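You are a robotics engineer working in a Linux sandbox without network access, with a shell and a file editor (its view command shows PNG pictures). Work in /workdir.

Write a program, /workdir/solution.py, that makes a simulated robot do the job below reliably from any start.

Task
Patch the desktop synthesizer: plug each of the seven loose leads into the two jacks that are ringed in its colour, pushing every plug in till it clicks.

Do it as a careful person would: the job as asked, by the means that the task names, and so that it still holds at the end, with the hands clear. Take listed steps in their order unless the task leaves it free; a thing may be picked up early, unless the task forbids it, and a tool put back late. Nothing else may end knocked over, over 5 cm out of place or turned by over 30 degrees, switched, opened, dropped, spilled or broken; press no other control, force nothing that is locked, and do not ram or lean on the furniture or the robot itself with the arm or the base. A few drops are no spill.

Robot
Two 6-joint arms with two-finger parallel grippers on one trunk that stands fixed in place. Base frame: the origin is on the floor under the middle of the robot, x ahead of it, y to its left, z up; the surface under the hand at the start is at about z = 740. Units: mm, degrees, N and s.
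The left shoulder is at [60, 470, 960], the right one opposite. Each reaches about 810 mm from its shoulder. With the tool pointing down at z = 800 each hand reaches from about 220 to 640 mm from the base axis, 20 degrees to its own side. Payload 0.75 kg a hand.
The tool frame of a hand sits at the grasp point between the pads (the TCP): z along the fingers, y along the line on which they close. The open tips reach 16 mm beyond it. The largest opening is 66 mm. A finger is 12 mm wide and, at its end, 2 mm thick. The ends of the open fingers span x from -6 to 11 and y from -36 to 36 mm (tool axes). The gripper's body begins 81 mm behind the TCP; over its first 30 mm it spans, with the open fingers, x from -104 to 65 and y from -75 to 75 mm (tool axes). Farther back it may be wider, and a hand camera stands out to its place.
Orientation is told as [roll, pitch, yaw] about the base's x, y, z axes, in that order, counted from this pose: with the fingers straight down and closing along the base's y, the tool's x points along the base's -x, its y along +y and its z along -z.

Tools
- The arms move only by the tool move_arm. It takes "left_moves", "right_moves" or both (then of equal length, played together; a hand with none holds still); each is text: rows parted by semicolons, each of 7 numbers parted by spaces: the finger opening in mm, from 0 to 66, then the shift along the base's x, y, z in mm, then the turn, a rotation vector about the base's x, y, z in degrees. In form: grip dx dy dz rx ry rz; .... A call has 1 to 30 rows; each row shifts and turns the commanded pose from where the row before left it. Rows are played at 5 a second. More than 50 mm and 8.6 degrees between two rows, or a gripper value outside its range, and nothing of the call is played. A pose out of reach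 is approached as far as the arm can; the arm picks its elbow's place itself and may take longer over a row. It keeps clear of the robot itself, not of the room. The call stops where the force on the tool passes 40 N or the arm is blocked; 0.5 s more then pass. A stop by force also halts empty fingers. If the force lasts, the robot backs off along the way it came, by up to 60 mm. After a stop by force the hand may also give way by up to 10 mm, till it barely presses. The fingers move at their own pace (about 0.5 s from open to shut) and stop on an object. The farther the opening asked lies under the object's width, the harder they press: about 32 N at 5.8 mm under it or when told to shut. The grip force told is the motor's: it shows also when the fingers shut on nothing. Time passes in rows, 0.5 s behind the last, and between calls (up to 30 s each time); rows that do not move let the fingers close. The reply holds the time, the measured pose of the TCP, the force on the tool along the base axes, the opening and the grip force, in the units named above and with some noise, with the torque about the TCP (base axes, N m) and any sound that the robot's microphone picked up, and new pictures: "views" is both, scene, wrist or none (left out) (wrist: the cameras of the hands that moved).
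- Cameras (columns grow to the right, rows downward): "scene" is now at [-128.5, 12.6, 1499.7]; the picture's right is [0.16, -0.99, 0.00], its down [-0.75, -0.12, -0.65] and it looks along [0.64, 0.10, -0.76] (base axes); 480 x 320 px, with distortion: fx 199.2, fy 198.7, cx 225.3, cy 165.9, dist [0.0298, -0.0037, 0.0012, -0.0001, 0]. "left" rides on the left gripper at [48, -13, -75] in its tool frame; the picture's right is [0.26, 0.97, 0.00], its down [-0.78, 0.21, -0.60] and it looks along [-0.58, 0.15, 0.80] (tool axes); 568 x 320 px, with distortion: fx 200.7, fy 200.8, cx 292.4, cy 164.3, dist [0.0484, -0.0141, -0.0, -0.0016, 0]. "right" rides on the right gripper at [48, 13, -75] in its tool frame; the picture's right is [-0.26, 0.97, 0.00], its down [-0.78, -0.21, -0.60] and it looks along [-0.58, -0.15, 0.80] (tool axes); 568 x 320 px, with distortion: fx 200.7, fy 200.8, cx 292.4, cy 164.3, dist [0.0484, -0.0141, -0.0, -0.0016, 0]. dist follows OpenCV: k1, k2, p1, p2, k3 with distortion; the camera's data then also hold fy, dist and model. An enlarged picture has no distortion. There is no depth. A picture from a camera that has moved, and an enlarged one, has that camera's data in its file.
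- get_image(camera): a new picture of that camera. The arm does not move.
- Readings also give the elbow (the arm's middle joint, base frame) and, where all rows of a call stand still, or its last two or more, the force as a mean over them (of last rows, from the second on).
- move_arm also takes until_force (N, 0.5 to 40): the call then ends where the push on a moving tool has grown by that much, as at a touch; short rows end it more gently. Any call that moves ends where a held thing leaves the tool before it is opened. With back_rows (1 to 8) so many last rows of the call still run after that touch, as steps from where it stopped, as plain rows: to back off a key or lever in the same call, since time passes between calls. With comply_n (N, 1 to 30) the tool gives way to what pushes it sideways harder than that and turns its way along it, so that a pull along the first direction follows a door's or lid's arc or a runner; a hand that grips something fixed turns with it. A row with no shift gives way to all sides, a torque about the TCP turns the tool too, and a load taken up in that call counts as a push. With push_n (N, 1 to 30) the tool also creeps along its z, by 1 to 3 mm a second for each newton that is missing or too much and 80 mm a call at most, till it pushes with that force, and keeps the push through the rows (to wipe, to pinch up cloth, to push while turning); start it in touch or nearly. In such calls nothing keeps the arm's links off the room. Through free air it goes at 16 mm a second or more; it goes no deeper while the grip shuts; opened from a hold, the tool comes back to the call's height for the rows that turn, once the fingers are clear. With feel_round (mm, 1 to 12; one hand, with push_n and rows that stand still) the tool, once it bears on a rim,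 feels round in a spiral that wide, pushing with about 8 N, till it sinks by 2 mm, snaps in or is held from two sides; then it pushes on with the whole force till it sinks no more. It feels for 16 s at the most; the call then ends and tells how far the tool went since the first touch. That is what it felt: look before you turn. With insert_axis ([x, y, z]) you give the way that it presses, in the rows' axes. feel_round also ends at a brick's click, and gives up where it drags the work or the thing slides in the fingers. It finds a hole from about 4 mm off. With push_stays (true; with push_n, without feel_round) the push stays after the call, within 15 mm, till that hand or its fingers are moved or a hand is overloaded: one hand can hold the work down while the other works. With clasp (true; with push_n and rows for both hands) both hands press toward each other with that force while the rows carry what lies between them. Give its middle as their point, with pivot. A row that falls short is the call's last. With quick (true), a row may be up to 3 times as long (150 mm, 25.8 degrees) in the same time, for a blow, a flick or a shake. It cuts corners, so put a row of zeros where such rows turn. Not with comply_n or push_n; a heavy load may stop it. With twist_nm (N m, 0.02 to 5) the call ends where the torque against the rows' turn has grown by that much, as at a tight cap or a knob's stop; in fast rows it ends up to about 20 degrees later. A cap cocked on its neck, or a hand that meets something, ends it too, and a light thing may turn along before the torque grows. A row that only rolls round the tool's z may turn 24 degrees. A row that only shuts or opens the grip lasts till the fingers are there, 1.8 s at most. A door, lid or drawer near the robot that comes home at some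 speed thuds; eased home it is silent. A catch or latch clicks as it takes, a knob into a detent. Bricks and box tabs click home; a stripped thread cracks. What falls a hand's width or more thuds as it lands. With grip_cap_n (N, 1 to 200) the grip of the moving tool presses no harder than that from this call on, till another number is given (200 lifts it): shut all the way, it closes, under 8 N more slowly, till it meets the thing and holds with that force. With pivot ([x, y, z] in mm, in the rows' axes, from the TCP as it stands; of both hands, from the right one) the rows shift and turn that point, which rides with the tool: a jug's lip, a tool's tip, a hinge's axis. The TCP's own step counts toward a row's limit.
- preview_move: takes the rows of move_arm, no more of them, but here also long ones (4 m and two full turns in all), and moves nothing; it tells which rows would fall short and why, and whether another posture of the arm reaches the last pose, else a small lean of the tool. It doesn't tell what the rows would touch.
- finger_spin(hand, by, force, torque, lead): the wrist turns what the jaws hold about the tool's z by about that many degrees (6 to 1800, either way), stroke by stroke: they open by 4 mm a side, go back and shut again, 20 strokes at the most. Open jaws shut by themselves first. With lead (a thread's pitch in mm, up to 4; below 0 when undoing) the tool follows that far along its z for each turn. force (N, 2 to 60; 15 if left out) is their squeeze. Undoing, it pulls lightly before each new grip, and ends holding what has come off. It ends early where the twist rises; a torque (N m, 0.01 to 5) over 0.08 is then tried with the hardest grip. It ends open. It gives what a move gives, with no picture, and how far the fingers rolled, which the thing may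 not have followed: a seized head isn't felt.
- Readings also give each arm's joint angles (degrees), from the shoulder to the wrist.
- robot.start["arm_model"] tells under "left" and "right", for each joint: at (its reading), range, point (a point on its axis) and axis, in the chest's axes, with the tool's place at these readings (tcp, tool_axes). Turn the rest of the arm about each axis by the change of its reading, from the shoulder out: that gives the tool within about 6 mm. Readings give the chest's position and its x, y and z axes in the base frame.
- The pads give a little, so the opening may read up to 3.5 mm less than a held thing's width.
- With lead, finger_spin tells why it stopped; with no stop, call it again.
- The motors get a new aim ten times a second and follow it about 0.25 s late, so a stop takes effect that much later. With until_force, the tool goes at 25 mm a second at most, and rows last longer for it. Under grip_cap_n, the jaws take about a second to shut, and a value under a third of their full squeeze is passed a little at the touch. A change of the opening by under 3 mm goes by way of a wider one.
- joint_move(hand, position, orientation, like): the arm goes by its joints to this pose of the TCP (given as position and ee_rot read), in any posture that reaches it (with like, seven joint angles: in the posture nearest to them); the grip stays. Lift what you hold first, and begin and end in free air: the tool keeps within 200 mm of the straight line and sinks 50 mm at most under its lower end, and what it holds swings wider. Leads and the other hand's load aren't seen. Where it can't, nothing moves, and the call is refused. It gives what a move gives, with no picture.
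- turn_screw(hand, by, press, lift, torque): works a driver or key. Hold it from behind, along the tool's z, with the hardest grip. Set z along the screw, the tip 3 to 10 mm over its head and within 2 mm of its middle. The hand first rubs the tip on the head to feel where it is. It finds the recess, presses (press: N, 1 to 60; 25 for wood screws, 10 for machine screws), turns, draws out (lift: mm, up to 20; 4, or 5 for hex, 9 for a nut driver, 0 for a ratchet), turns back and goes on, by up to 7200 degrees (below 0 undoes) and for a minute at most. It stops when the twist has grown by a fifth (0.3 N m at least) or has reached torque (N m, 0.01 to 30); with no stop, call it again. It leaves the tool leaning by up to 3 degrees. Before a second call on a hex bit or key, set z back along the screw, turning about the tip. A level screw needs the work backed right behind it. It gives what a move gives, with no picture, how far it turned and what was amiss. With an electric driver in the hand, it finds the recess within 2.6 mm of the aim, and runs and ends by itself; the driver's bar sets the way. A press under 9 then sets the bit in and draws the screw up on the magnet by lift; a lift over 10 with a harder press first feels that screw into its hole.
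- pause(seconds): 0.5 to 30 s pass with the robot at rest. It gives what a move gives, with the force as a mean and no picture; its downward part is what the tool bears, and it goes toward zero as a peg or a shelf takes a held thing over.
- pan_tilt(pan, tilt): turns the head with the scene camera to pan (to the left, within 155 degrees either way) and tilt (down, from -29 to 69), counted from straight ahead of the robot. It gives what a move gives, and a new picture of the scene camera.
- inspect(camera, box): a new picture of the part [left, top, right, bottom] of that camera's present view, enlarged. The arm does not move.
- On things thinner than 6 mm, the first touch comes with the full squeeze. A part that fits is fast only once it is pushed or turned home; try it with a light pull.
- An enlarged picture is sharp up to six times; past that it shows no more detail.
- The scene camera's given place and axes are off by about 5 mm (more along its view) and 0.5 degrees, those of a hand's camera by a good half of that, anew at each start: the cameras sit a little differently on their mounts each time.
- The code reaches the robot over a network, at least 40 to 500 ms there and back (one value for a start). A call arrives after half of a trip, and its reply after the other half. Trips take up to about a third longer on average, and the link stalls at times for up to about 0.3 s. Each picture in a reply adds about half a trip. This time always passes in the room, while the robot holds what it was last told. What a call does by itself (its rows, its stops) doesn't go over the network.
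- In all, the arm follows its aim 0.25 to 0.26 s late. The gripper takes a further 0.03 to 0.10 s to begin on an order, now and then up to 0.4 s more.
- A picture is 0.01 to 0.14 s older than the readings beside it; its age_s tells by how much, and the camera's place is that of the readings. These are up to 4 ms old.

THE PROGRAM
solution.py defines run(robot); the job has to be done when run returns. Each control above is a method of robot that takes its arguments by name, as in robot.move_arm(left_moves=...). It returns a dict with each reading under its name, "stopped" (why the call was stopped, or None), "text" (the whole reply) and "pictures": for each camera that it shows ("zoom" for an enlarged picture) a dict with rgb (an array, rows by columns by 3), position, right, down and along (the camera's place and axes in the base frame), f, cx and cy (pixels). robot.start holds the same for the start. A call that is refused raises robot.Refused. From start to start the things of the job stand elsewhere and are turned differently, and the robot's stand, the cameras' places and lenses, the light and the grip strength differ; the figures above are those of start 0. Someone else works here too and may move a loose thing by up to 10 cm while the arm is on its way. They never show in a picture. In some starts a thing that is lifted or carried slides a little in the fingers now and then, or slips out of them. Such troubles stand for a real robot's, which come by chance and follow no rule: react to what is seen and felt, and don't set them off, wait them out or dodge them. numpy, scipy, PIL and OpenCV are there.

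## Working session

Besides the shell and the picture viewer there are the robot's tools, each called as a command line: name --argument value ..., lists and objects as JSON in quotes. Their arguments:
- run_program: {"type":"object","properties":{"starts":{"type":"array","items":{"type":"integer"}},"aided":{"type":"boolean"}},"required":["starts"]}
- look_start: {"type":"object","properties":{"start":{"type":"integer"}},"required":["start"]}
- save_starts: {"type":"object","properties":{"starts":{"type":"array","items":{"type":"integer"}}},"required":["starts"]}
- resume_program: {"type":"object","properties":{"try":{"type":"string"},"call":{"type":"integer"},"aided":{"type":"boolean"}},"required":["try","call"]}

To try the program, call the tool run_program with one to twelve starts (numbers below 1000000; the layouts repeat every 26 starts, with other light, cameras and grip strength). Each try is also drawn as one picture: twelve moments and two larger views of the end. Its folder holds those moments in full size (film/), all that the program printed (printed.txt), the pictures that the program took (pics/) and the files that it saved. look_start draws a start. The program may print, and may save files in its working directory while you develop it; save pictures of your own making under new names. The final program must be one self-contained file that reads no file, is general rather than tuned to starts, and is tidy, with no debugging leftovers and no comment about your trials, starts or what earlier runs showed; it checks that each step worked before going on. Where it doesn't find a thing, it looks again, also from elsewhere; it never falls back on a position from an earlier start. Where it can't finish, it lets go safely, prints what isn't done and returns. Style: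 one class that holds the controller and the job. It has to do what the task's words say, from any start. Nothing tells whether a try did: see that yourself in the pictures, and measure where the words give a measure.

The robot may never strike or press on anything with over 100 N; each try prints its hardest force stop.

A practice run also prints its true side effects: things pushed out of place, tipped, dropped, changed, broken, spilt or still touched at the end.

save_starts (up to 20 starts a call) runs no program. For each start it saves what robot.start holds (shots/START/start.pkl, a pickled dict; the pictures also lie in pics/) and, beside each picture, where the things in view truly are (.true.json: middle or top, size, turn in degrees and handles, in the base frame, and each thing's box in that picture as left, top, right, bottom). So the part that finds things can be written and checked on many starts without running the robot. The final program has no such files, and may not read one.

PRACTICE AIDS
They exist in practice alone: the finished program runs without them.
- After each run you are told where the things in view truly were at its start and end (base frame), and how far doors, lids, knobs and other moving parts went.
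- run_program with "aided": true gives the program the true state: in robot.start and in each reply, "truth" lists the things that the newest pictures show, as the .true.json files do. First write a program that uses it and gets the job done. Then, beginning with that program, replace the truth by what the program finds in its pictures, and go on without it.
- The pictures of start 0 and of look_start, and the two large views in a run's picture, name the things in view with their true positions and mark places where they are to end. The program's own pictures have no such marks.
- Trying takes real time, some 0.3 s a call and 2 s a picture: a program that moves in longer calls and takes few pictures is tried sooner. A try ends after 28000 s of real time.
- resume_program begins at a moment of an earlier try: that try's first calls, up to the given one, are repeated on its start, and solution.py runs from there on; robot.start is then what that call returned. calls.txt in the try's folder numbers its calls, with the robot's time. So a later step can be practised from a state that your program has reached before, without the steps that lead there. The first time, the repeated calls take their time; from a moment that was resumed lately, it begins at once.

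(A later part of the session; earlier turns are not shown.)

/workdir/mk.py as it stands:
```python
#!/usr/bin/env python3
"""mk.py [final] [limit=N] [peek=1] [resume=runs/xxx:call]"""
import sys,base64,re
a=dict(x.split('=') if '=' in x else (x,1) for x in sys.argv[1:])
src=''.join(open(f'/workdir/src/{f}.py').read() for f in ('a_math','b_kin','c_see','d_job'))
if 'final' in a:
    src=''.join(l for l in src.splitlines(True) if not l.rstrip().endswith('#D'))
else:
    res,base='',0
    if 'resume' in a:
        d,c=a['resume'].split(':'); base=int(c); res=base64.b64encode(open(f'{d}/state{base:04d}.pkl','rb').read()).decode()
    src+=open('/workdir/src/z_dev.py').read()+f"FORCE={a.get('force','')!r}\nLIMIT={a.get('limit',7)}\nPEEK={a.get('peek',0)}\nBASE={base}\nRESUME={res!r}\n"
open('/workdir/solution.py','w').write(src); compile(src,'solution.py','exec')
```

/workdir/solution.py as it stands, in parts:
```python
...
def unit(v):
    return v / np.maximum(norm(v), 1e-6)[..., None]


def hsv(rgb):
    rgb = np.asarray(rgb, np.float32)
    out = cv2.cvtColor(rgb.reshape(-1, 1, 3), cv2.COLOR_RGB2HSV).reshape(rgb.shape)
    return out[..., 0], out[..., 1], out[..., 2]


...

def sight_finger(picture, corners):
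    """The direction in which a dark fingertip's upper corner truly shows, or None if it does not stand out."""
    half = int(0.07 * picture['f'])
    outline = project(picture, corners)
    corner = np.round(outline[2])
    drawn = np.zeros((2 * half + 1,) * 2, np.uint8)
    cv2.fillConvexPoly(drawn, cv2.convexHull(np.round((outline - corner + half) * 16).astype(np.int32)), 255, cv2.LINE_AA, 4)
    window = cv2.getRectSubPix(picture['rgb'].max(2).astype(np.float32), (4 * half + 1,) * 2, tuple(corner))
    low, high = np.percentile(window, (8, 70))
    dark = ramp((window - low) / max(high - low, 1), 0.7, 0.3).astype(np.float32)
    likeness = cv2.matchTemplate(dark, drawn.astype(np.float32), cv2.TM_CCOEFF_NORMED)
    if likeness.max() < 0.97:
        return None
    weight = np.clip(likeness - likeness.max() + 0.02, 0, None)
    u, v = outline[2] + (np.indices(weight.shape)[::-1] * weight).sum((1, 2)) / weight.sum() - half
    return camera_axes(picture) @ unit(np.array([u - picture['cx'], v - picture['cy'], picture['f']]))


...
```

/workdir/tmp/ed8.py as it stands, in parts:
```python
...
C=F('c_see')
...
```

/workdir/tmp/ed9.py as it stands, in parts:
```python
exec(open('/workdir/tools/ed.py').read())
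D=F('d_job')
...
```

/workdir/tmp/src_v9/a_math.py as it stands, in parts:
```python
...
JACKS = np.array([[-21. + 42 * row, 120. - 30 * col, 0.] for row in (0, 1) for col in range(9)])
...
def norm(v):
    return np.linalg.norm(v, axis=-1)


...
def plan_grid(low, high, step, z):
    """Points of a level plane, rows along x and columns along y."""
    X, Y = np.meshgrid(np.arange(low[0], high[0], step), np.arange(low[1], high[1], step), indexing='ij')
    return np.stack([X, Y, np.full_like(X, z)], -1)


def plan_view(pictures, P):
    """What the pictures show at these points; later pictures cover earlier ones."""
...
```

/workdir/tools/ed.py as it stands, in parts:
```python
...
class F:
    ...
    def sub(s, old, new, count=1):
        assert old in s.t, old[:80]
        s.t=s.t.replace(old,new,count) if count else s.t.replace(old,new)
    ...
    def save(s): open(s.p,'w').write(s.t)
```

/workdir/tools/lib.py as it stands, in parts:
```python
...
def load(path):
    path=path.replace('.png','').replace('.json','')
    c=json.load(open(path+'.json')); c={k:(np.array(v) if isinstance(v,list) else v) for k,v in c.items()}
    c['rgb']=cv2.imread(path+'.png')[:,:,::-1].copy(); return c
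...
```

View /workdir/tmp/a.png

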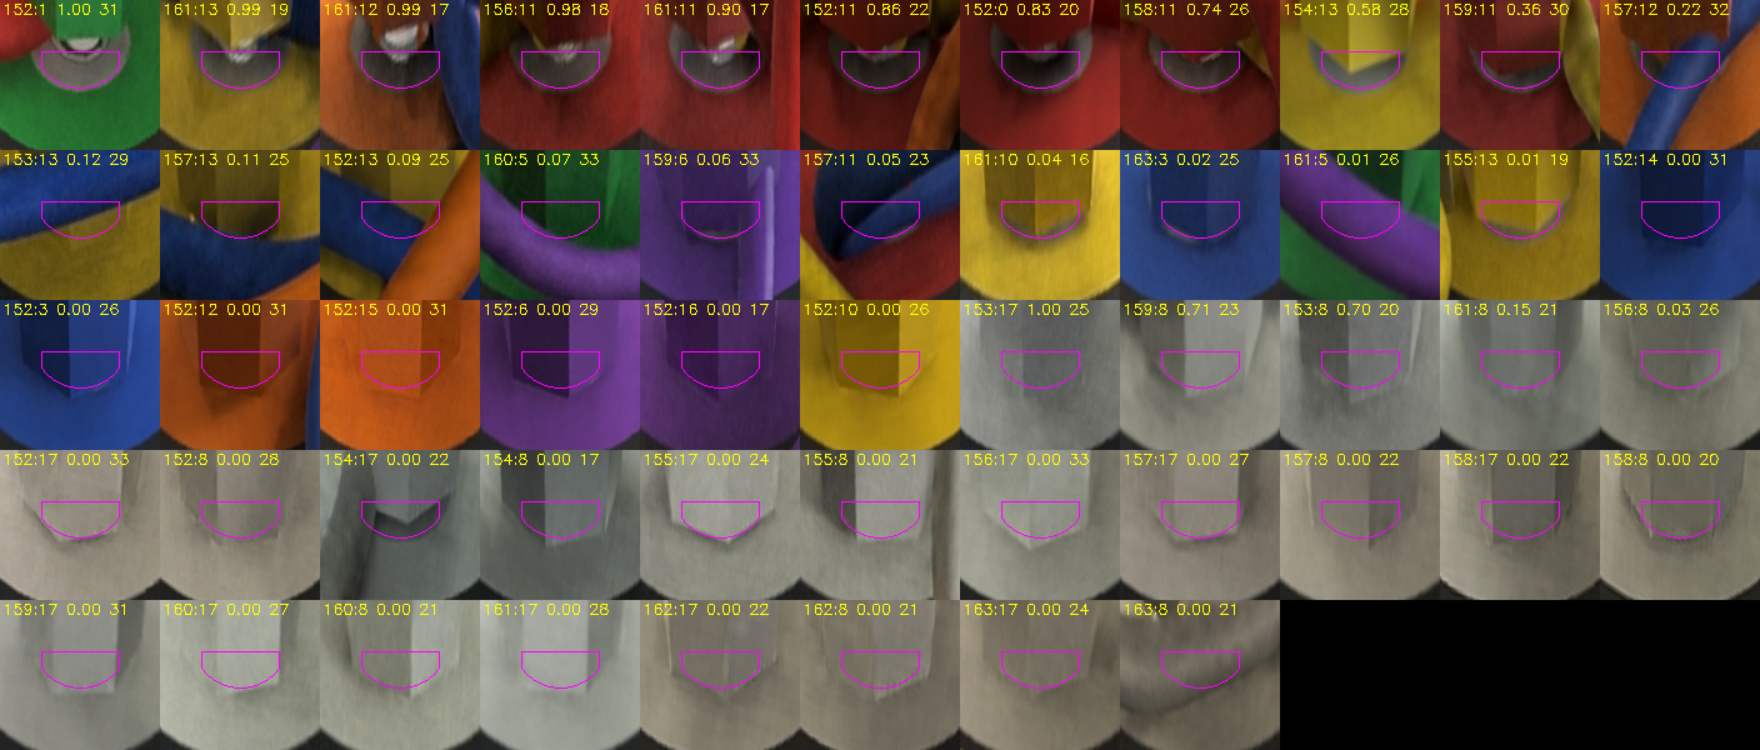

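```bash
cd /workdir; cp -r src tmp/src_v10; ./mk.py final; cp solution.py tmp/final_v10.py; cat tools/ed.py; python3 - <<'EOF'
exec(open('/workdir/tools/ed.py').read()); D=F('d_job'); C=F('c_see')
C.sub('''def sight_finger(picture, corners):''','''def gap_share(picture, centre, normal, colour):
    """How much of a jack's grey nut shows under the near side of the plug in it; under a white plug, how much shadow."""
    side = unit(np.cross(normal, picture['position'] - centre))
    P = plan_grid((-8, -4), (5, 4.1), 0.25, 0.)
    _, saturation, value = hsv(plan_view([picture], centre + P @ np.array([np.cross(side, normal), side, normal])))
    own = hsv(colour)[1]
    gap = saturation < 0.55 * own if own > 0.3 else value < 0.8 * np.median(value[:20], 0)
    return gap[(norm(P) < 4.8) & (P[..., 0] > 1)].mean()


def sight_finger(picture, corners):''')
C.save()
EOF
sed -n 110,170p src/a_math.py; cat > tools/t_seat4.py <<'EOF'
exec(open('/workdir/tools/lib.py').read())
S=[s for f in sorted(glob.glob('/workdir/tmp/seats_*.pkl')) for s in pickle.load(open(f,'rb'))]
r=sorted([(-gap_share(k['picture'],k['fit'][1]+JACKS[k['jack']]@k['fit'][0].T,k['fit'][0][:,2],k['palette'][k['name']]),k['run'][-3:],k['jack']) for k in S])
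print(' '.join(f'{b}:{c}={-a:.2f}' for a,b,c in r[:32]))
print({k['name']:round(float(hsv(k['palette'][k['name']])[1]),2) for k in S}, max(hsv(k['palette']['white'])[1] for k in S), min(hsv(k['palette']['purple'])[1] for k in S))
EOF
python3 tools/t_seat4.py
```

```text
import re
class F:
    def __init__(s, name): s.p=f'/workdir/src/{name}.py'; s.t=open(s.p).read()
    def sub(s, old, new, count=1):
        assert old in s.t, old[:80]
        s.t=s.t.replace(old,new,count) if count else s.t.replace(old,new)
    def method(s, name, text):
        m=re.search(r'    def %s\(.*?(?=\n    def |\n    # [A-Z][a-z ]*\.\n\n|\n\ndef run)'%name, s.t, re.S); assert m, name
        s.t=s.t[:m.start()]+text.strip('\n')+'\n'+s.t[m.end():] if text else s.t[:m.start()]+s.t[m.end()+1:]
    def func(s, name, text):
        m=re.search(r'^def %s\(.*?(?=\n\ndef |\Z)'%name, s.t, re.S|re.M); assert m, name
        s.t=s.t[:m.start()]+text.strip('\n')+'\n'+s.t[m.end():] if text else s.t[:m.start()]+s.t[m.end()+2:]
    def save(s): open(s.p,'w').write(s.t)


def circle(radius, count):
    return radius * heading(np.arange(count) * 360 / count)


def camera_axes(picture):
    u, _, v = np.linalg.svd(np.array([picture['right'], picture['down'], picture['along']], float).T)
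    return u @ v


def pixels(picture, Q):
    """Pixel coordinates of points given in the camera's frame."""
    depth = np.maximum(Q[..., 2], 1)
    x, y = Q[..., 0] / depth, Q[..., 1] / depth
    if 'dist' in picture:
        k1, k2, p1, p2, k3 = picture['dist']
        r = np.minimum(x * x + y * y, 3.2)
        g = 1 + r * (k1 + r * (k2 + r * k3))
        x, y = x * g + 2 * p1 * x * y + p2 * (r + 2 * x * x), y * g + p1 * (r + 2 * y * y) + 2 * p2 * x * y
    return np.stack([picture['cx'] + picture['f'] * x, picture['cy'] + picture.get('fy', picture['f']) * y], -1)


def project(picture, P):
    return pixels(picture, (P - picture['position']) @ camera_axes(picture))


def in_view(picture, uv):
    return ((uv >= 0) & (uv <= np.array(picture['rgb'].shape[1::-1]) - 1)).all(-1)


def sample(image, uv):
    """Bilinear values of an image at pixel coordinates; zero outside."""
    flat = uv.reshape(-1, uv.shape[-2], 2).astype(np.float32)
    return cv2.remap(image, flat, None, cv2.INTER_LINEAR).reshape(uv.shape[:-1] + image.shape[2:])


def plan_grid(low, high, step, z):
    """Points of a level plane, rows along x and columns along y."""
    X, Y = np.meshgrid(np.arange(low[0], high[0], step), np.arange(low[1], high[1], step), indexing='ij')
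    return np.stack([X, Y, np.full_like(X, z)], -1)


def plan_view(pictures, P):
    """What the pictures show at these points; later pictures cover earlier ones."""
    view = np.zeros(P.shape, np.float32)
    for picture in pictures:
        uv = project(picture, P)
        seen = in_view(picture, uv)
        view[seen] = sample(picture['rgb'], uv)[seen]
    return view


def overhead(pictures, centre, half):
    """A picture as from straight above, made of what the pictures show in the level plane round a centre."""
    P = plan_grid(centre - half, centre + half, 0.5, centre[2])
    return {'rgb': plan_view(pictures, P), 'position': P[0, 0] + 1000 * UP, 'f': 2000., 'cx': 0., 'cy': 0.,
            'right': (0, 1, 0), 'down': (1, 0, 0), 'along': (0, 0, -1)}
152:1=1.00 161:13=1.00 156:11=0.99 161:12=0.98 161:11=0.93 152:11=0.92 152:0=0.90 158:11=0.81 154:17=0.69 154:13=0.62 159:11=0.38 163:8=0.31 157:12=0.26 153:13=0.14 155:13=0.11 157:13=0.11 161:10=0.10 152:13=0.09 159:6=0.09 160:5=0.08 157:11=0.05 155:17=0.02 163:3=0.02 159:17=0.02 158:5=0.02 160:17=0.02 161:5=0.01 152:17=0.01 155:1=0.01 157:17=0.01 158:17=0.01 161:17=0.01
{'blue': 0.69, 'orange': 0.84, 'purple': 0.54, 'yellow': 0.82, 'white': 0.2, 'red': 0.76, 'green': 0.63} 0.2710333 0.47862476
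```

```bash
cd /workdir && sed -n 1,440p src/d_job.py
```

```text
class Patcher:
    """Drives the two arms and plugs the leads into the synthesizer."""

    def __init__(self, robot):
        self.robot = robot
        self.state, self.poses, self.popped = {}, {}, False
        self.take(robot.start)
        self.scene, self.lens = None, robot.start['pictures']
        self.aim = dict(self.poses)
        self.side = {hand: np.zeros(6) for hand in HANDS}
        self.gap = dict.fromkeys(HANDS, 66.)
        self.eye, self.cast = {}, {}
        self.sightings = {hand: np.c_[0.02 * np.eye(3), np.zeros(3)] for hand in HANDS}
        for hand in HANDS:
            if hand not in self.lens: continue  #D
            picture, (p, R) = self.lens[hand], self.poses[hand]
            self.eye[hand] = R.T @ camera_axes(picture), (picture['position'] - p) @ R
        self.panel, self.rings, self.palette = None, {}, {}
        self.seated, self.first_seen = set(), {}
        self.view, self.ground, self.edge = [], None, None
        self.socket, self.hole = None, None
        self.offset = {hand: np.zeros(3) for hand in HANDS}
        self.mishaps, self.unplugged, self.passes = [], 0, 0
        self.busy, self.held, self.facets, self.taken = None, None, None, None

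    # Moving.

    def take(self, reply):
        self.state.update(reply)
        self.popped |= 'pop' in str(reply.get('heard'))
        for hand in HANDS:
            if hand + '_position' in reply:
                R = Rotation.from_euler('xyz', reply[hand + '_ee_rot'], degrees=True).as_matrix()
                self.poses[hand] = np.array(reply[hand + '_position'], float), R @ TOOL_DOWN
        return reply

    def call(self, tool, **arguments):
        return self.take(getattr(self.robot, tool)(**arguments))

    def joints(self, hand):
        return inverse(hand, *self.poses[hand])

    def neutral(self, hand):
        """The command under which the hand stays where it is without pushing."""
        q = self.joints(hand)
        return forward(hand, q + sag(q))

    def command(self, hand, poses, gap=None, touch=False):
        """Plays commanded poses as rows; a stop is a trouble unless a touch is expected."""
        self.gap[hand] = self.gap[hand] if gap is None else gap
        rows = []
        for p, R in poses:
            shift, spin = p - self.aim[hand][0], rotvec(R @ self.aim[hand][1].T)
            count = int(max(norm(shift) / 49.9, norm(spin) / 8.55)) + 1
            rows += [' '.join(f'{value:.4f}' for value in (self.gap[hand], *shift / count, *spin / count))] * count
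            self.aim[hand] = p, R
        for k in range(0, len(rows), 30):
            reply = self.call('move_arm', **{hand + '_moves': '; '.join(rows[k:k + 30])})
            if reply['stopped']:
                self.aim[hand] = self.neutral(hand)
                say('   STOP', reply['stopped'][:90])  #D
                if touch:
                    break
                raise Trouble(reply['stopped'])
        return reply

    def follow(self, hand, path, gap=None, speed=45., ease=1.67, trim=0., touch=False, tolerance=25.):
        """Follows a joint path, making up for the joints' sag and friction, and checks that the hand has got there."""
        poses, last = [], path[0]
        for q in paced(hand, path, speed, ease):
            moving = abs(q - last) > 0.03
            self.side[hand], last = np.where(moving, np.sign(q - last), self.side[hand]), np.where(moving, q, last)
            poses.append(forward(hand, q + sag(q) + self.side[hand] * FRICTION + trim))
        reply = self.command(hand, poses, gap, touch)
        say('    miss', self.poses[hand][0] - forward(hand, path[-1])[0], self.joints(hand), self.state[hand + '_ft_force'])  #D
        if norm(self.poses[hand][0] - forward(hand, path[-1])[0]) > tolerance:
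            say('TEXT', reply['text'][:300].replace('\n', ' | '))  #D
            self.aim[hand] = self.neutral(hand)
            raise Trouble('the hand is held back')

    def trim(self, hand):
        """By how much more than foreseen the joints trail their command; true while the hand is free."""
        q = self.joints(hand)
        return np.clip(wrap(inverse(hand, *self.aim[hand]) - q - sag(q) - self.side[hand] * FRICTION), -TRIM, TRIM)

    def line(self, hand, p, R=None, **options):
        """Moves the tool straight to a pose."""
        start, axes = self.poses[hand]
        t = np.linspace(0, 1, 25)[:, None]
        spin = np.zeros(3) if R is None else rotvec(R @ axes.T)
        path = inverse(hand, start + (p - start) * t, rotmat(spin * t) @ axes)
        self.follow(hand, np.unwrap(path, period=360, axis=0), **options)

    def press(self, hand, p, R, force, trim):
        """Eases the tool to a pose while a force builds up at the held plug's tip."""
        q = inverse(hand, p, R)
        places, axes = forward(hand, q + np.vstack([np.zeros(6), 0.01 * np.eye(6)]))
        tips = places + axes @ (self.held[1] + TIP * self.held[0][:, 0])
        torques = np.degrees(tips[1:] - tips[0]) / 10 @ force
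        self.side[hand] = np.where(abs(torques) > STIFFNESS * np.radians(FRICTION) / 2, np.sign(torques), self.side[hand])
        goal = q + sag(q) + self.side[hand] * FRICTION + trim + np.degrees(torques / STIFFNESS)
        path = np.linspace(inverse(hand, *self.aim[hand]), goal, 4)[1:]
        return self.command(hand, zip(*forward(hand, path)))

    def carry(self, hand, stations, **options):
        """Takes the held plug's middle through stations, each a point and the wrist's angles there."""
        knots = [np.r_[station] for station in [self.station(hand), *stations]]
        dense = np.vstack([np.linspace(a, b, 20) for a, b in zip(knots, knots[1:])])
        self.follow(hand, steer(hand, self.held[1], dense[:, :3], dense[:, 3:]), **options)
        self.check_hold(hand)

    def station(self, hand):
        """Where the held plug's middle is, and the wrist's angles."""
        p, R = self.poses[hand]
        return p + R @ self.held[1], self.joints(hand)[3:]

    def swing(self, hand, p, R):
        """Goes by the joints to a pose in free air."""
        q = inverse(hand, p, R)
        try:
            reply = self.call('joint_move', hand=hand, position=p.tolist(), like=np.insert(q * JOINT_SIGNS[hand], 2, 0).tolist(),
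                              orientation=Rotation.from_matrix(R @ TOOL_DOWN).as_euler('xyz', degrees=True).tolist())
        except self.robot.Refused:
            now, t = self.joints(hand), np.linspace(0, 1, 40)[:, None]
            start = self.poses[hand][0]
            say('REFUSED')  #D
            return self.follow(hand, steer(hand, np.zeros(3), start + (p - start) * t, now[3:] + (q - now)[3:] * t))
        self.aim[hand] = self.neutral(hand) if reply['stopped'] else (p, R)
        if reply['stopped']:
            raise Trouble(reply['stopped'])

    def come_over(self, hand, p, R):
        """Goes high above a pose, with the wrist set for it."""
        self.swing(hand, *forward(hand, steer(hand, np.zeros(3), np.r_[p[:2], 1000.], inverse(hand, p, R)[3:])))

    def park(self, hand):
        self.swing(hand, np.array([360., SHOULDER[hand][1], 1040.]), tool_axes(0., 10., 0.))

    def grip(self, hand, gap):
        """Sets the fingers with the arm at ease; a stop by force halts them, so they get a second go."""
        for _ in range(2):
            if not self.command(hand, [self.neutral(hand)] * 2, gap, touch=True)['stopped']:
                break

    def withdraw(self):
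        """The hand at work lets go, backs out along its fingers, rises and parks."""
        hand, self.held = self.busy, None
        if hand:
            if self.gap[hand] < 17:
                self.grip(hand, 17.)
            (p, R), wrist = self.poses[hand], self.joints(hand)[3:]
            if p[2] < 890:
                back = outward(hand, p + unit(UP - R[:, 2]) * 60, 290)
                path = np.vstack([np.linspace(p, back, 10), np.linspace(back, outward(hand, np.r_[back[:2], 980.], 340), 10)])
                self.follow(hand, steer(hand, np.zeros(3), path, np.tile(wrist, (20, 1))), speed=35.)
            self.park(hand)
        self.busy = None

    # Seeing.

    def enlarge(self, camera, corner, size):
        box = np.r_[corner, corner + size].astype(int).tolist()
        return dict(self.robot.inspect(camera=camera, box=box)['pictures']['zoom'])

    def zoom(self, hand, points):
        """An enlarged picture of these points from a hand's camera."""
        (p, R), (axes, eye) = self.poses[hand], self.eye[hand]
        lens = self.lens[hand]
        size, uv = np.array(lens['rgb'].shape[1::-1]), pixels(lens, ((points - p) @ R - eye) @ axes)
        half = size * np.clip((np.ptp(uv, axis=0) / size).max(), 0.2, 0.98) / 2
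        picture = self.enlarge(hand, np.clip((uv.min(0) + uv.max(0)) / 2, half, size - half) - half, 2 * half)
        R = camera_axes(picture) @ axes.T
        self.poses[hand] = picture['position'] - R @ eye, R
        return picture

    def mount(self, hand):
        """How far the hand's camera sits from its given place, in tool axes."""
        return np.linalg.solve(self.sightings[hand][:, :3], self.sightings[hand][:, 3])

    def sight_fingers(self, hand, picture):
        """Learns about the camera's mount from where the open fingertips show."""
        p, R = self.poses[hand]
        for finger in finger_points(self.gap[hand]):
            ray = sight_finger(picture, p + finger[:12] @ R.T)
            if ray is not None:
                across = np.eye(3) - np.outer(ray @ R, ray @ R)
                self.sightings[hand] += np.c_[across, across @ (finger[2] - (picture['position'] - p) @ R)]

    def placed(self, hand, picture):
        return {**picture, 'position': picture['position'] + self.poses[hand][1] @ self.mount(hand)}

    def fingers(self, hand, sections):
        """Corners of the fingers' outer sections, the finger on the camera's side first."""
        p, R = self.poses[hand]
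        points = finger_points(self.state[hand + '_finger_gap'])[:, :4 * sections]
        return p + points[::-1 if self.eye[hand][1][1] > 0 else 1] @ R.T

    def colours(self, hand):
        return {name: colour * self.cast[hand] for name, colour in self.palette.items()}

    def survey(self, low, high, z=TABLE):
        """Enlarged pictures from the head that cover a part of the table, or of a plane above it."""
        uv = project(self.scene, np.array([[x, y, z] for x in (low[0], high[0]) for y in (low[1], high[1])]))
        size, tile = np.array(self.scene['rgb'].shape[1::-1]), np.array([96, 64])
        first, last = np.clip(uv.min(0), 0, size - tile), np.clip(uv.max(0) - tile, 0, size - tile)
        counts = np.ceil(np.maximum(last - first, 0) / (tile - 3)).astype(int) + 1
        corners = itertools.product(*(np.linspace(a, b, n) if n > 1 else [(a + b) / 2] for a, b, n in zip(first, last, counts)))
        return [self.enlarge('scene', corner, tile) for corner in corners]

    def jack(self, index, panel=None):
        axes, origin = panel or self.panel
        return origin + JACKS[index] @ axes.T

    def front_zone(self):
        return np.maximum(self.panel[1][:2] - [260, 380], WORKSPACE[0]), self.panel[1][:2] + [90, 380]

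    def read_panel(self):
        """Finds the synthesizer and the colours of its rings; tells whether each colour has two."""
        self.panel = find_grid([self.scene])
        self.panel = find_grid(pictures := self.survey(*self.front_zone()))
        colours = np.median(plan_view(pictures, self.jack(slice(None))[:, None] + circle(8.5, 24)), 1)
        hues, saturations, values = hsv(colours / np.maximum(colours[colours.min(1).argmax()], 1))
        self.rings = {jack: 'white' if saturations[jack] < 0.25 else min(HUES, key=lambda name: abs(wrap(hues[jack] - HUES[name])))
                      for jack in range(len(JACKS)) if values[jack] > 0.4}
        self.palette = {name: colours[self.jacks_of(name)].mean(0) for name in set(self.rings.values())}
        x, y = self.panel[1][:2]
        self.palette['table'] = np.median(plan_view(pictures, plan_grid((x - 125, y - 300), (x - 75, y + 300), 4., TABLE)), (0, 1))
        for hand in HANDS:
            self.cast[hand] = table_colour(self.lens[hand]['rgb'], self.palette['table']) / self.palette['table']
        say('panel', self.panel[1], bearing(self.panel[0][:, 0]), self.rings)  #D
        return all(len(self.jacks_of(name)) == 2 for name in LEADS)

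    def track_panel(self):
        """Renews the synthesizer's pose, as it slides easily, and once a plug has been heard to pop out, looks for empty
        jacks. Gives pictures of it and of the table in front."""
        for reach in (5., 45.):
            low, high = self.front_zone()
            pictures, pivot = self.survey(low, high + [2 * reach, 0]), self.panel[1]
            picture, spread = overhead(pictures, pivot, 150 + 2.5 * reach), np.array([reach, reach, 0.01, 0.01, 0.01, reach / 4])
            panel, count = locate_panel(picture, self.palette, self.rings, self.panel, pivot, spread)
            say('  track', panel[1] - pivot, rotvec(panel[0] @ self.panel[0].T), count)  #D
            if count > 120:
                self.panel = panel
                say('  EMPTY', [jack for jack in self.seated if hole_shows(pictures, self.jack(jack))])  #D
                self.seated = {jack for jack in self.seated if not (self.popped and hole_shows(pictures, self.jack(jack)))}
                break
        return pictures

    def extent(self, side):
        """How far out the synthesizer's jacks stand, or the plugs on this side of them lay."""
        x, y, _ = self.panel[1]
        return max([x] + [middle[0] for middle in self.first_seen.values() if (middle[1] - y) * side > 0])

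    def read_ground(self, pictures, name):
        """Maps where these pictures show the table bare before and beside the synthesizer, where they would without this lead,
        and where they show the lead; and finds the table's near edge."""
        P = plan_grid(*WORKSPACE, 2., TABLE + 4)
        view = plan_view(pictures, P)
        wood = table_colour(view, self.palette['table'])
        likeness = np.degrees(np.arccos(np.clip(unit(view) @ unit(wood), -1, 1)))
        bare = ramp(likeness, 6, 4) * ramp(norm(view) / norm(wood), 0.55, 0.7)
        own = (lead_map(view, self.palette, name)[..., 0] > 0.2).astype(np.uint8)
        own = cv2.dilate(cv2.morphologyEx(own, cv2.MORPH_TOPHAT, np.ones((9, 9))), np.ones((5, 5)))
        u, v, _ = np.moveaxis((P - self.panel[1]) @ self.panel[0], -1, 0)
        usable = (u < CASE[0, 0]) | (abs(v) > CASE[1, 1]) & (P[..., 0] < np.where(v > 0, self.extent(1), self.extent(-1)) + 55)
        self.edge = P[np.argmax(bare[:, abs(P[0, :, 1] - self.panel[1][1]) < 300].mean(1) > 0.5), 0, 0]
        self.view, self.ground = pictures, np.dstack([bare * usable, np.maximum(bare, own) * usable, own]).astype(np.float32)

    def jacks_of(self, name):
        return [jack for jack, ring in self.rings.items() if ring == name]

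    def open_jacks(self, name):
        return [jack for jack in self.jacks_of(name) if jack not in self.seated]

    def plausible(self, name, middle, eye):
        """Whether a loose plug of this lead can lie here: not behind the synthesizer's outline, and within its cable's reach."""
        axes, origin = self.panel
        u, v, _ = (middle + (eye - middle) * (origin[2] - middle[2]) / (eye[2] - middle[2]) - origin) @ axes
        return not (-49 < u < 100 and abs(v) < 150) and all(
            norm(middle - self.jack(jack)) < 350 for jack in self.seated.intersection(self.jacks_of(name)))

    def loose_plugs(self, pictures, zone, name, palette=None):
        """The lead's plugs that lie on this part of the table."""
        P = plan_grid(*zone, 1., TABLE + PLUG_RADIUS)
        found = [candidate for candidate in find_plugs(lead_map(plan_view(pictures, P), palette or self.palette, name), P)
                 if self.plausible(name, candidate[1], pictures[0]['position'])]
        say('  seen', name, [(round(s, 2), m.round(), round(yaw)) for s, m, yaw in found])  #D
        return [Plug(middle, yaw) for score, middle, yaw in found if score > 0.5][:len(self.open_jacks(name))]

    def scan(self, name):
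        """Looks for a lead's plugs with the hands' cameras, from several places above the table."""
        for hand, (x, y) in itertools.product(HANDS, ((280., 220.), (430., 330.))):
            self.busy = hand
            self.swing(hand, np.array([x, np.copysign(y, SHOULDER[hand][1]), 950.]), TOOL_DOWN)
            self.grip(hand, 66.)
            size = np.array(self.lens[hand]['rgb'].shape[1::-1]) // 2
            pictures = [self.placed(hand, self.enlarge(hand, size * corner, size)) for corner in np.ndindex(2, 2)]
            draw_plan(pictures, *WORKSPACE)  #D
            self.withdraw()
            if plugs := self.loose_plugs(pictures, WORKSPACE, name, self.colours(hand)):
                return [Plug(plug.middle - self.offset[hand], plug.yaw) for plug in plugs]

    def find_lead(self, name, doubt):
        """The lead's loose plugs: looked for round the synthesizer and where they lay at first, then on the whole table,
        then, and also in doubt, from elsewhere."""
        pictures, zone = self.track_panel(), self.front_zone()
        draw_plan(pictures, *zone)  #D
        if name in self.first_seen and len(self.open_jacks(name)) == 2:
            pictures += self.survey(*np.clip(self.first_seen[name][:2] + [[-95, -150], [95, 150]], *WORKSPACE))
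            zone = WORKSPACE
        plugs = self.loose_plugs(pictures, zone, name)
        if len(plugs) < len(self.open_jacks(name)):
            pictures = self.survey(*WORKSPACE)
            plugs = self.loose_plugs(pictures, WORKSPACE, name)
        self.read_ground(pictures, name)
        return self.scan(name) or plugs if doubt or not plugs else plugs

    def newly_shown(self, name, pictures, P):
        """Where these pictures show the lead's colour in a level plane, and those before this step did not."""
        now, before = (lead_map(plan_view(view, P), self.palette, name)[..., 0] for view in (pictures, self.view))
        return now * (1 - cv2.dilate(before, np.ones((7, 7))))

    def spot_mate(self, name, point):
        """Where the plug that hangs from the held one shows, level with the point where it is expected."""
        P = plan_grid(point - 125, point + 125, 1., point[2])
        new = self.newly_shown(name, self.survey(point - 60, point + 60, point[2]), P)
        thick = (cv2.GaussianBlur(new, (0, 0), 3) - cv2.GaussianBlur(new, (0, 0), 12)) * np.exp(-(norm(P - point) / 250) ** 2)
        say('   MATE', P[least(-thick)] - point, thick.max())  #D
        return P[least(-thick)] if thick.max() > 0.4 else point

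    def overhangs(self, name, ends):
        """Whether the lead, laid out between these ends, reaches the table's edge, over which it would slide when let go."""
        low, high = (self.edge - 25, min(ends[:, 1]) - 20), (self.edge + 60, max(ends[:, 1]) + 20)
        P = plan_grid(low, high, 1., TABLE + 4)
        pictures = self.survey(low, high)
        new = cv2.erode(self.newly_shown(name, pictures, P), np.ones((2, 2))) > 0.6
        say('   EDGE', self.edge, new[P[..., 0] < self.edge + 14].sum(), new.sum())  #D
        cv2.imwrite(f"m{DEV['calls']:04d}.jpg", np.vstack([plan_view(pictures, P), 255 * np.dstack([new] * 3)])[::-1, ::-1, ::-1].astype(np.uint8))  #D
        return new[P[..., 0] < self.edge + 14].sum() > 15

    def spot_plug(self, hand, name, plug, grasp, reach):
        """The lying plug as the hand's camera sees it, within reach of where it is expected, and the grasp that takes it
        with the least turn of the hand."""
        (p, R), facing = self.poses[hand], plug.yaw + grasp[3]
        picture = self.zoom(hand, np.vstack([plug.middle + circle(reach + 32, 8), p + finger_points(self.gap[hand] + 28)[:, 2] @ R.T]))
        note('spot', picture=picture, hand=hand, name=name, plug=tuple(plug), reach=reach, pose=(p, R), gap=self.gap[hand], mount=self.mount(hand), palette=self.colours(hand))  #D
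        self.sight_fingers(hand, picture)
        picture = self.placed(hand, picture)
        self.cast[hand] = table_colour(picture['rgb'], self.colours(hand)['table']) / self.palette['table']
        maps = lead_map(picture['rgb'], self.colours(hand), name)
        if reach > 10:
            P = plan_grid(plug.middle - reach - 45, plug.middle + reach + 45, 1., plug.middle[2])
            found = [Plug(middle, yaw) for _, middle, yaw in find_plugs(sample(maps, project(picture, P)), P)
                     if norm(middle - plug.middle) < reach and abs(wrap(yaw - plug.yaw)) < 30]
            if not found:
                draw(picture, plug.middle, lying(plug.yaw))  #D
                raise Trouble('the plug is not where it was seen')
            plug = min(found, key=lambda other: norm(other.middle - plug.middle))
        shown = finger_mask(picture, self.fingers(hand, 4))
        axes, middle, agreement = fit_plug(picture, maps[..., 0], shown, lying(plug.yaw), plug.middle, (6, 6, 8, 12, 5))
        say('   spot', middle, bearing(axes[:, 0]), 'pitch', -np.degrees(axes[2, 0]), 'agree', agreement, 'mount', self.mount(hand))  #D
        draw(picture, middle, axes)  #D
        if reach <= 10:
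            count, facets, exact = match_plug(picture, maps[..., 2], shown, lying(bearing(axes[:, 0])), middle, 12)
            say('   exact', (exact - middle) @ axes, 'pitch', -np.degrees(facets[2, 0]), 'count', round(count))  #D
            if count > 30:
                axes, middle = facets, exact
            elif agreement < 0.45:
                raise Trouble('the plug does not show clearly')
        elif agreement < 0.35:
            axes, middle = lying(plug.yaw), plug.middle
        yaw, skew = bearing(axes[:, 0]), max(abs(grasp[3]), 8)
        return Plug(middle, yaw), np.r_[grasp[:3], np.clip(wrap(facing - yaw), -skew, skew)]

    def spot_held(self, hand, name, picture):
        """Measures where the plug sits between the fingers; an earlier measure stands unless the picture shows a slip."""
        p, R = self.poses[hand]
        axes, middle = R @ self.held[0], p + R @ self.held[1]
        maps, shown = lead_map(picture['rgb'], self.colours(hand), name), finger_mask(picture, self.fingers(hand, 3)[:1])
        note('held', picture=picture, hand=hand, name=name, pose=(p, R), held=self.held, facets=self.facets, gap=self.state[hand + '_finger_gap'], palettes=[self.colours(hand)])  #D
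        pale, pitch, needed = maps[..., 2], 12, 36
        if self.facets is not None:
            pale, pitch = 0 * pale, 4
            needed = max(needed, 14 + gauge_plug(picture, pale, shown, R @ self.facets, middle, (0.4, 0.2, 0.2, 0.5, 0.5, 4))[0])
        _, rough, _ = fit_plug(picture, maps[..., 0], shown, axes, middle, (5, 2, 2, 5, 2))
        count, facets, found = match_plug(picture, pale, shown, axes, rough, pitch)
        shift = (found - middle) @ axes
        slip = norm(np.cross(unit(middle - picture['position']), found - middle + FRONT * (facets - axes)[:, 0]))
        say('   held', shift, 'pitch', -np.degrees(facets[:, 0] @ axes[:, 2]), 'count', round(count), 'needed', round(needed), 'angle', np.degrees(np.arccos(facets[:, 0] @ R[:, 2])), 'slip', slip, 'SLIP' * int(count > needed and self.facets is not None and slip > 2))  #D
        if count > needed and (self.facets is None or slip > 2) and (abs(shift + 1.5 * UP) < [12, 4, 7.5]).all():
            up = unit(np.cross(facets[:, 0], axes[:, 1]))
            self.held = R.T @ np.c_[facets[:, 0], np.cross(up, facets[:, 0]), up], (found - p) @ R
            self.facets = R.T @ facets
        if self.facets is not None:  #D
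            draw_edges(picture, p + R @ self.held[1], R @ self.facets)  #D

    def spot_panel(self, hand, jack, panel, spread):
        """The panel's pose as the hand's camera sees it, and the picture, which also shows what is over the jack."""
        pivot = self.jack(jack, panel)
        picture = self.zoom(hand, np.vstack([pivot + circle(45 + 2.5 * spread[0], 8), pivot + UP * (62 + spread[0])]))
        picture = self.placed(hand, picture)
        note('panel', picture=picture, hand=hand, jack=jack, panel=panel, spread=spread, palette=self.colours(hand), seated=set(self.seated), rings=self.rings)  #D
        panel, count = locate_panel(picture, self.colours(hand), self.rings, panel, pivot, np.repeat(spread, 3))
        say('   panel', hand, self.jack(jack, panel) - pivot, rotvec(panel[0] @ self.panel[0].T), 'count', count)  #D
        draw_rings(picture, panel)  #D
        if count < 40:
            raise Trouble('the rings do not show clearly')
        return panel, picture

    # Planning.

    def obstacles(self, seated, reach=0.):
        """Boxes to keep clear of, with the plugs in these jacks. Beside the synthesizer, what stands farther out than it,
        than the plugs lay and than this reach is taken to be tall."""
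        y = self.panel[1][1]
        boxes = [(*self.panel, *CASE), (*self.panel, (52, -140, 0), (72, 140, 20)),
                 (np.eye(3), 0, (-500, -900, 0), (STAND_FRONT, 900, STAND_TOP))]
        boxes += [(np.eye(3), 0, (max(self.extent(side) + 20, reach), y + side - 350, 0), (1200, y + side + 350, TABLE + 190))
                  for side in (-570, 570)]
        return boxes + [(*self.panel, JACKS[jack] - [5, 5, 0], JACKS[jack] + [5, 5, FRONT - TAIL - 2]) for jack in seated]

    def costs(self, hand, p, R, gap, boxes):
        """Costs of tool poses; those near an earlier mishap cost more, so that a failed step is tried another way."""
        costs = strain(inverse(hand, p + self.offset[hand], R))
        reached = np.isfinite(costs)
        costs[reached] += crowding(p[reached], R[reached], gap, boxes)
        return costs + sum(1.5 * np.exp(-(norm(p - place) / 100) ** 2 - ((R - axes) ** 2).sum((-1, -2)) / 0.4)
                           for place, axes in self.mishaps)

    def grasp_costs(self, hand, plug, grasps, boxes):
        lean, skew = abs(grasps[..., 2]), abs(grasps[..., 3])
        return self.costs(hand, *grasp_pose(plug, grasps), 24., boxes) + lean * (12 + skew) / 720 + (skew / 30) ** 2

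    def pick_costs(self, hand, plug):
        """Costs of taking a plug with each grasp; the hand's camera should look down on it, and the table beside it be bare."""
        R = tool_axes(0., GRASPS[..., 0], GRASPS[..., 1], GRASPS[..., 2])
        sight = (R @ unit(grip_point(R) - self.eye[hand][1])[..., None])[..., 0]
        beside = plug.middle + patch(range(-20, 16, 3), (-15, -12, 12, 15)) @ turn(2, plug.yaw).T
```

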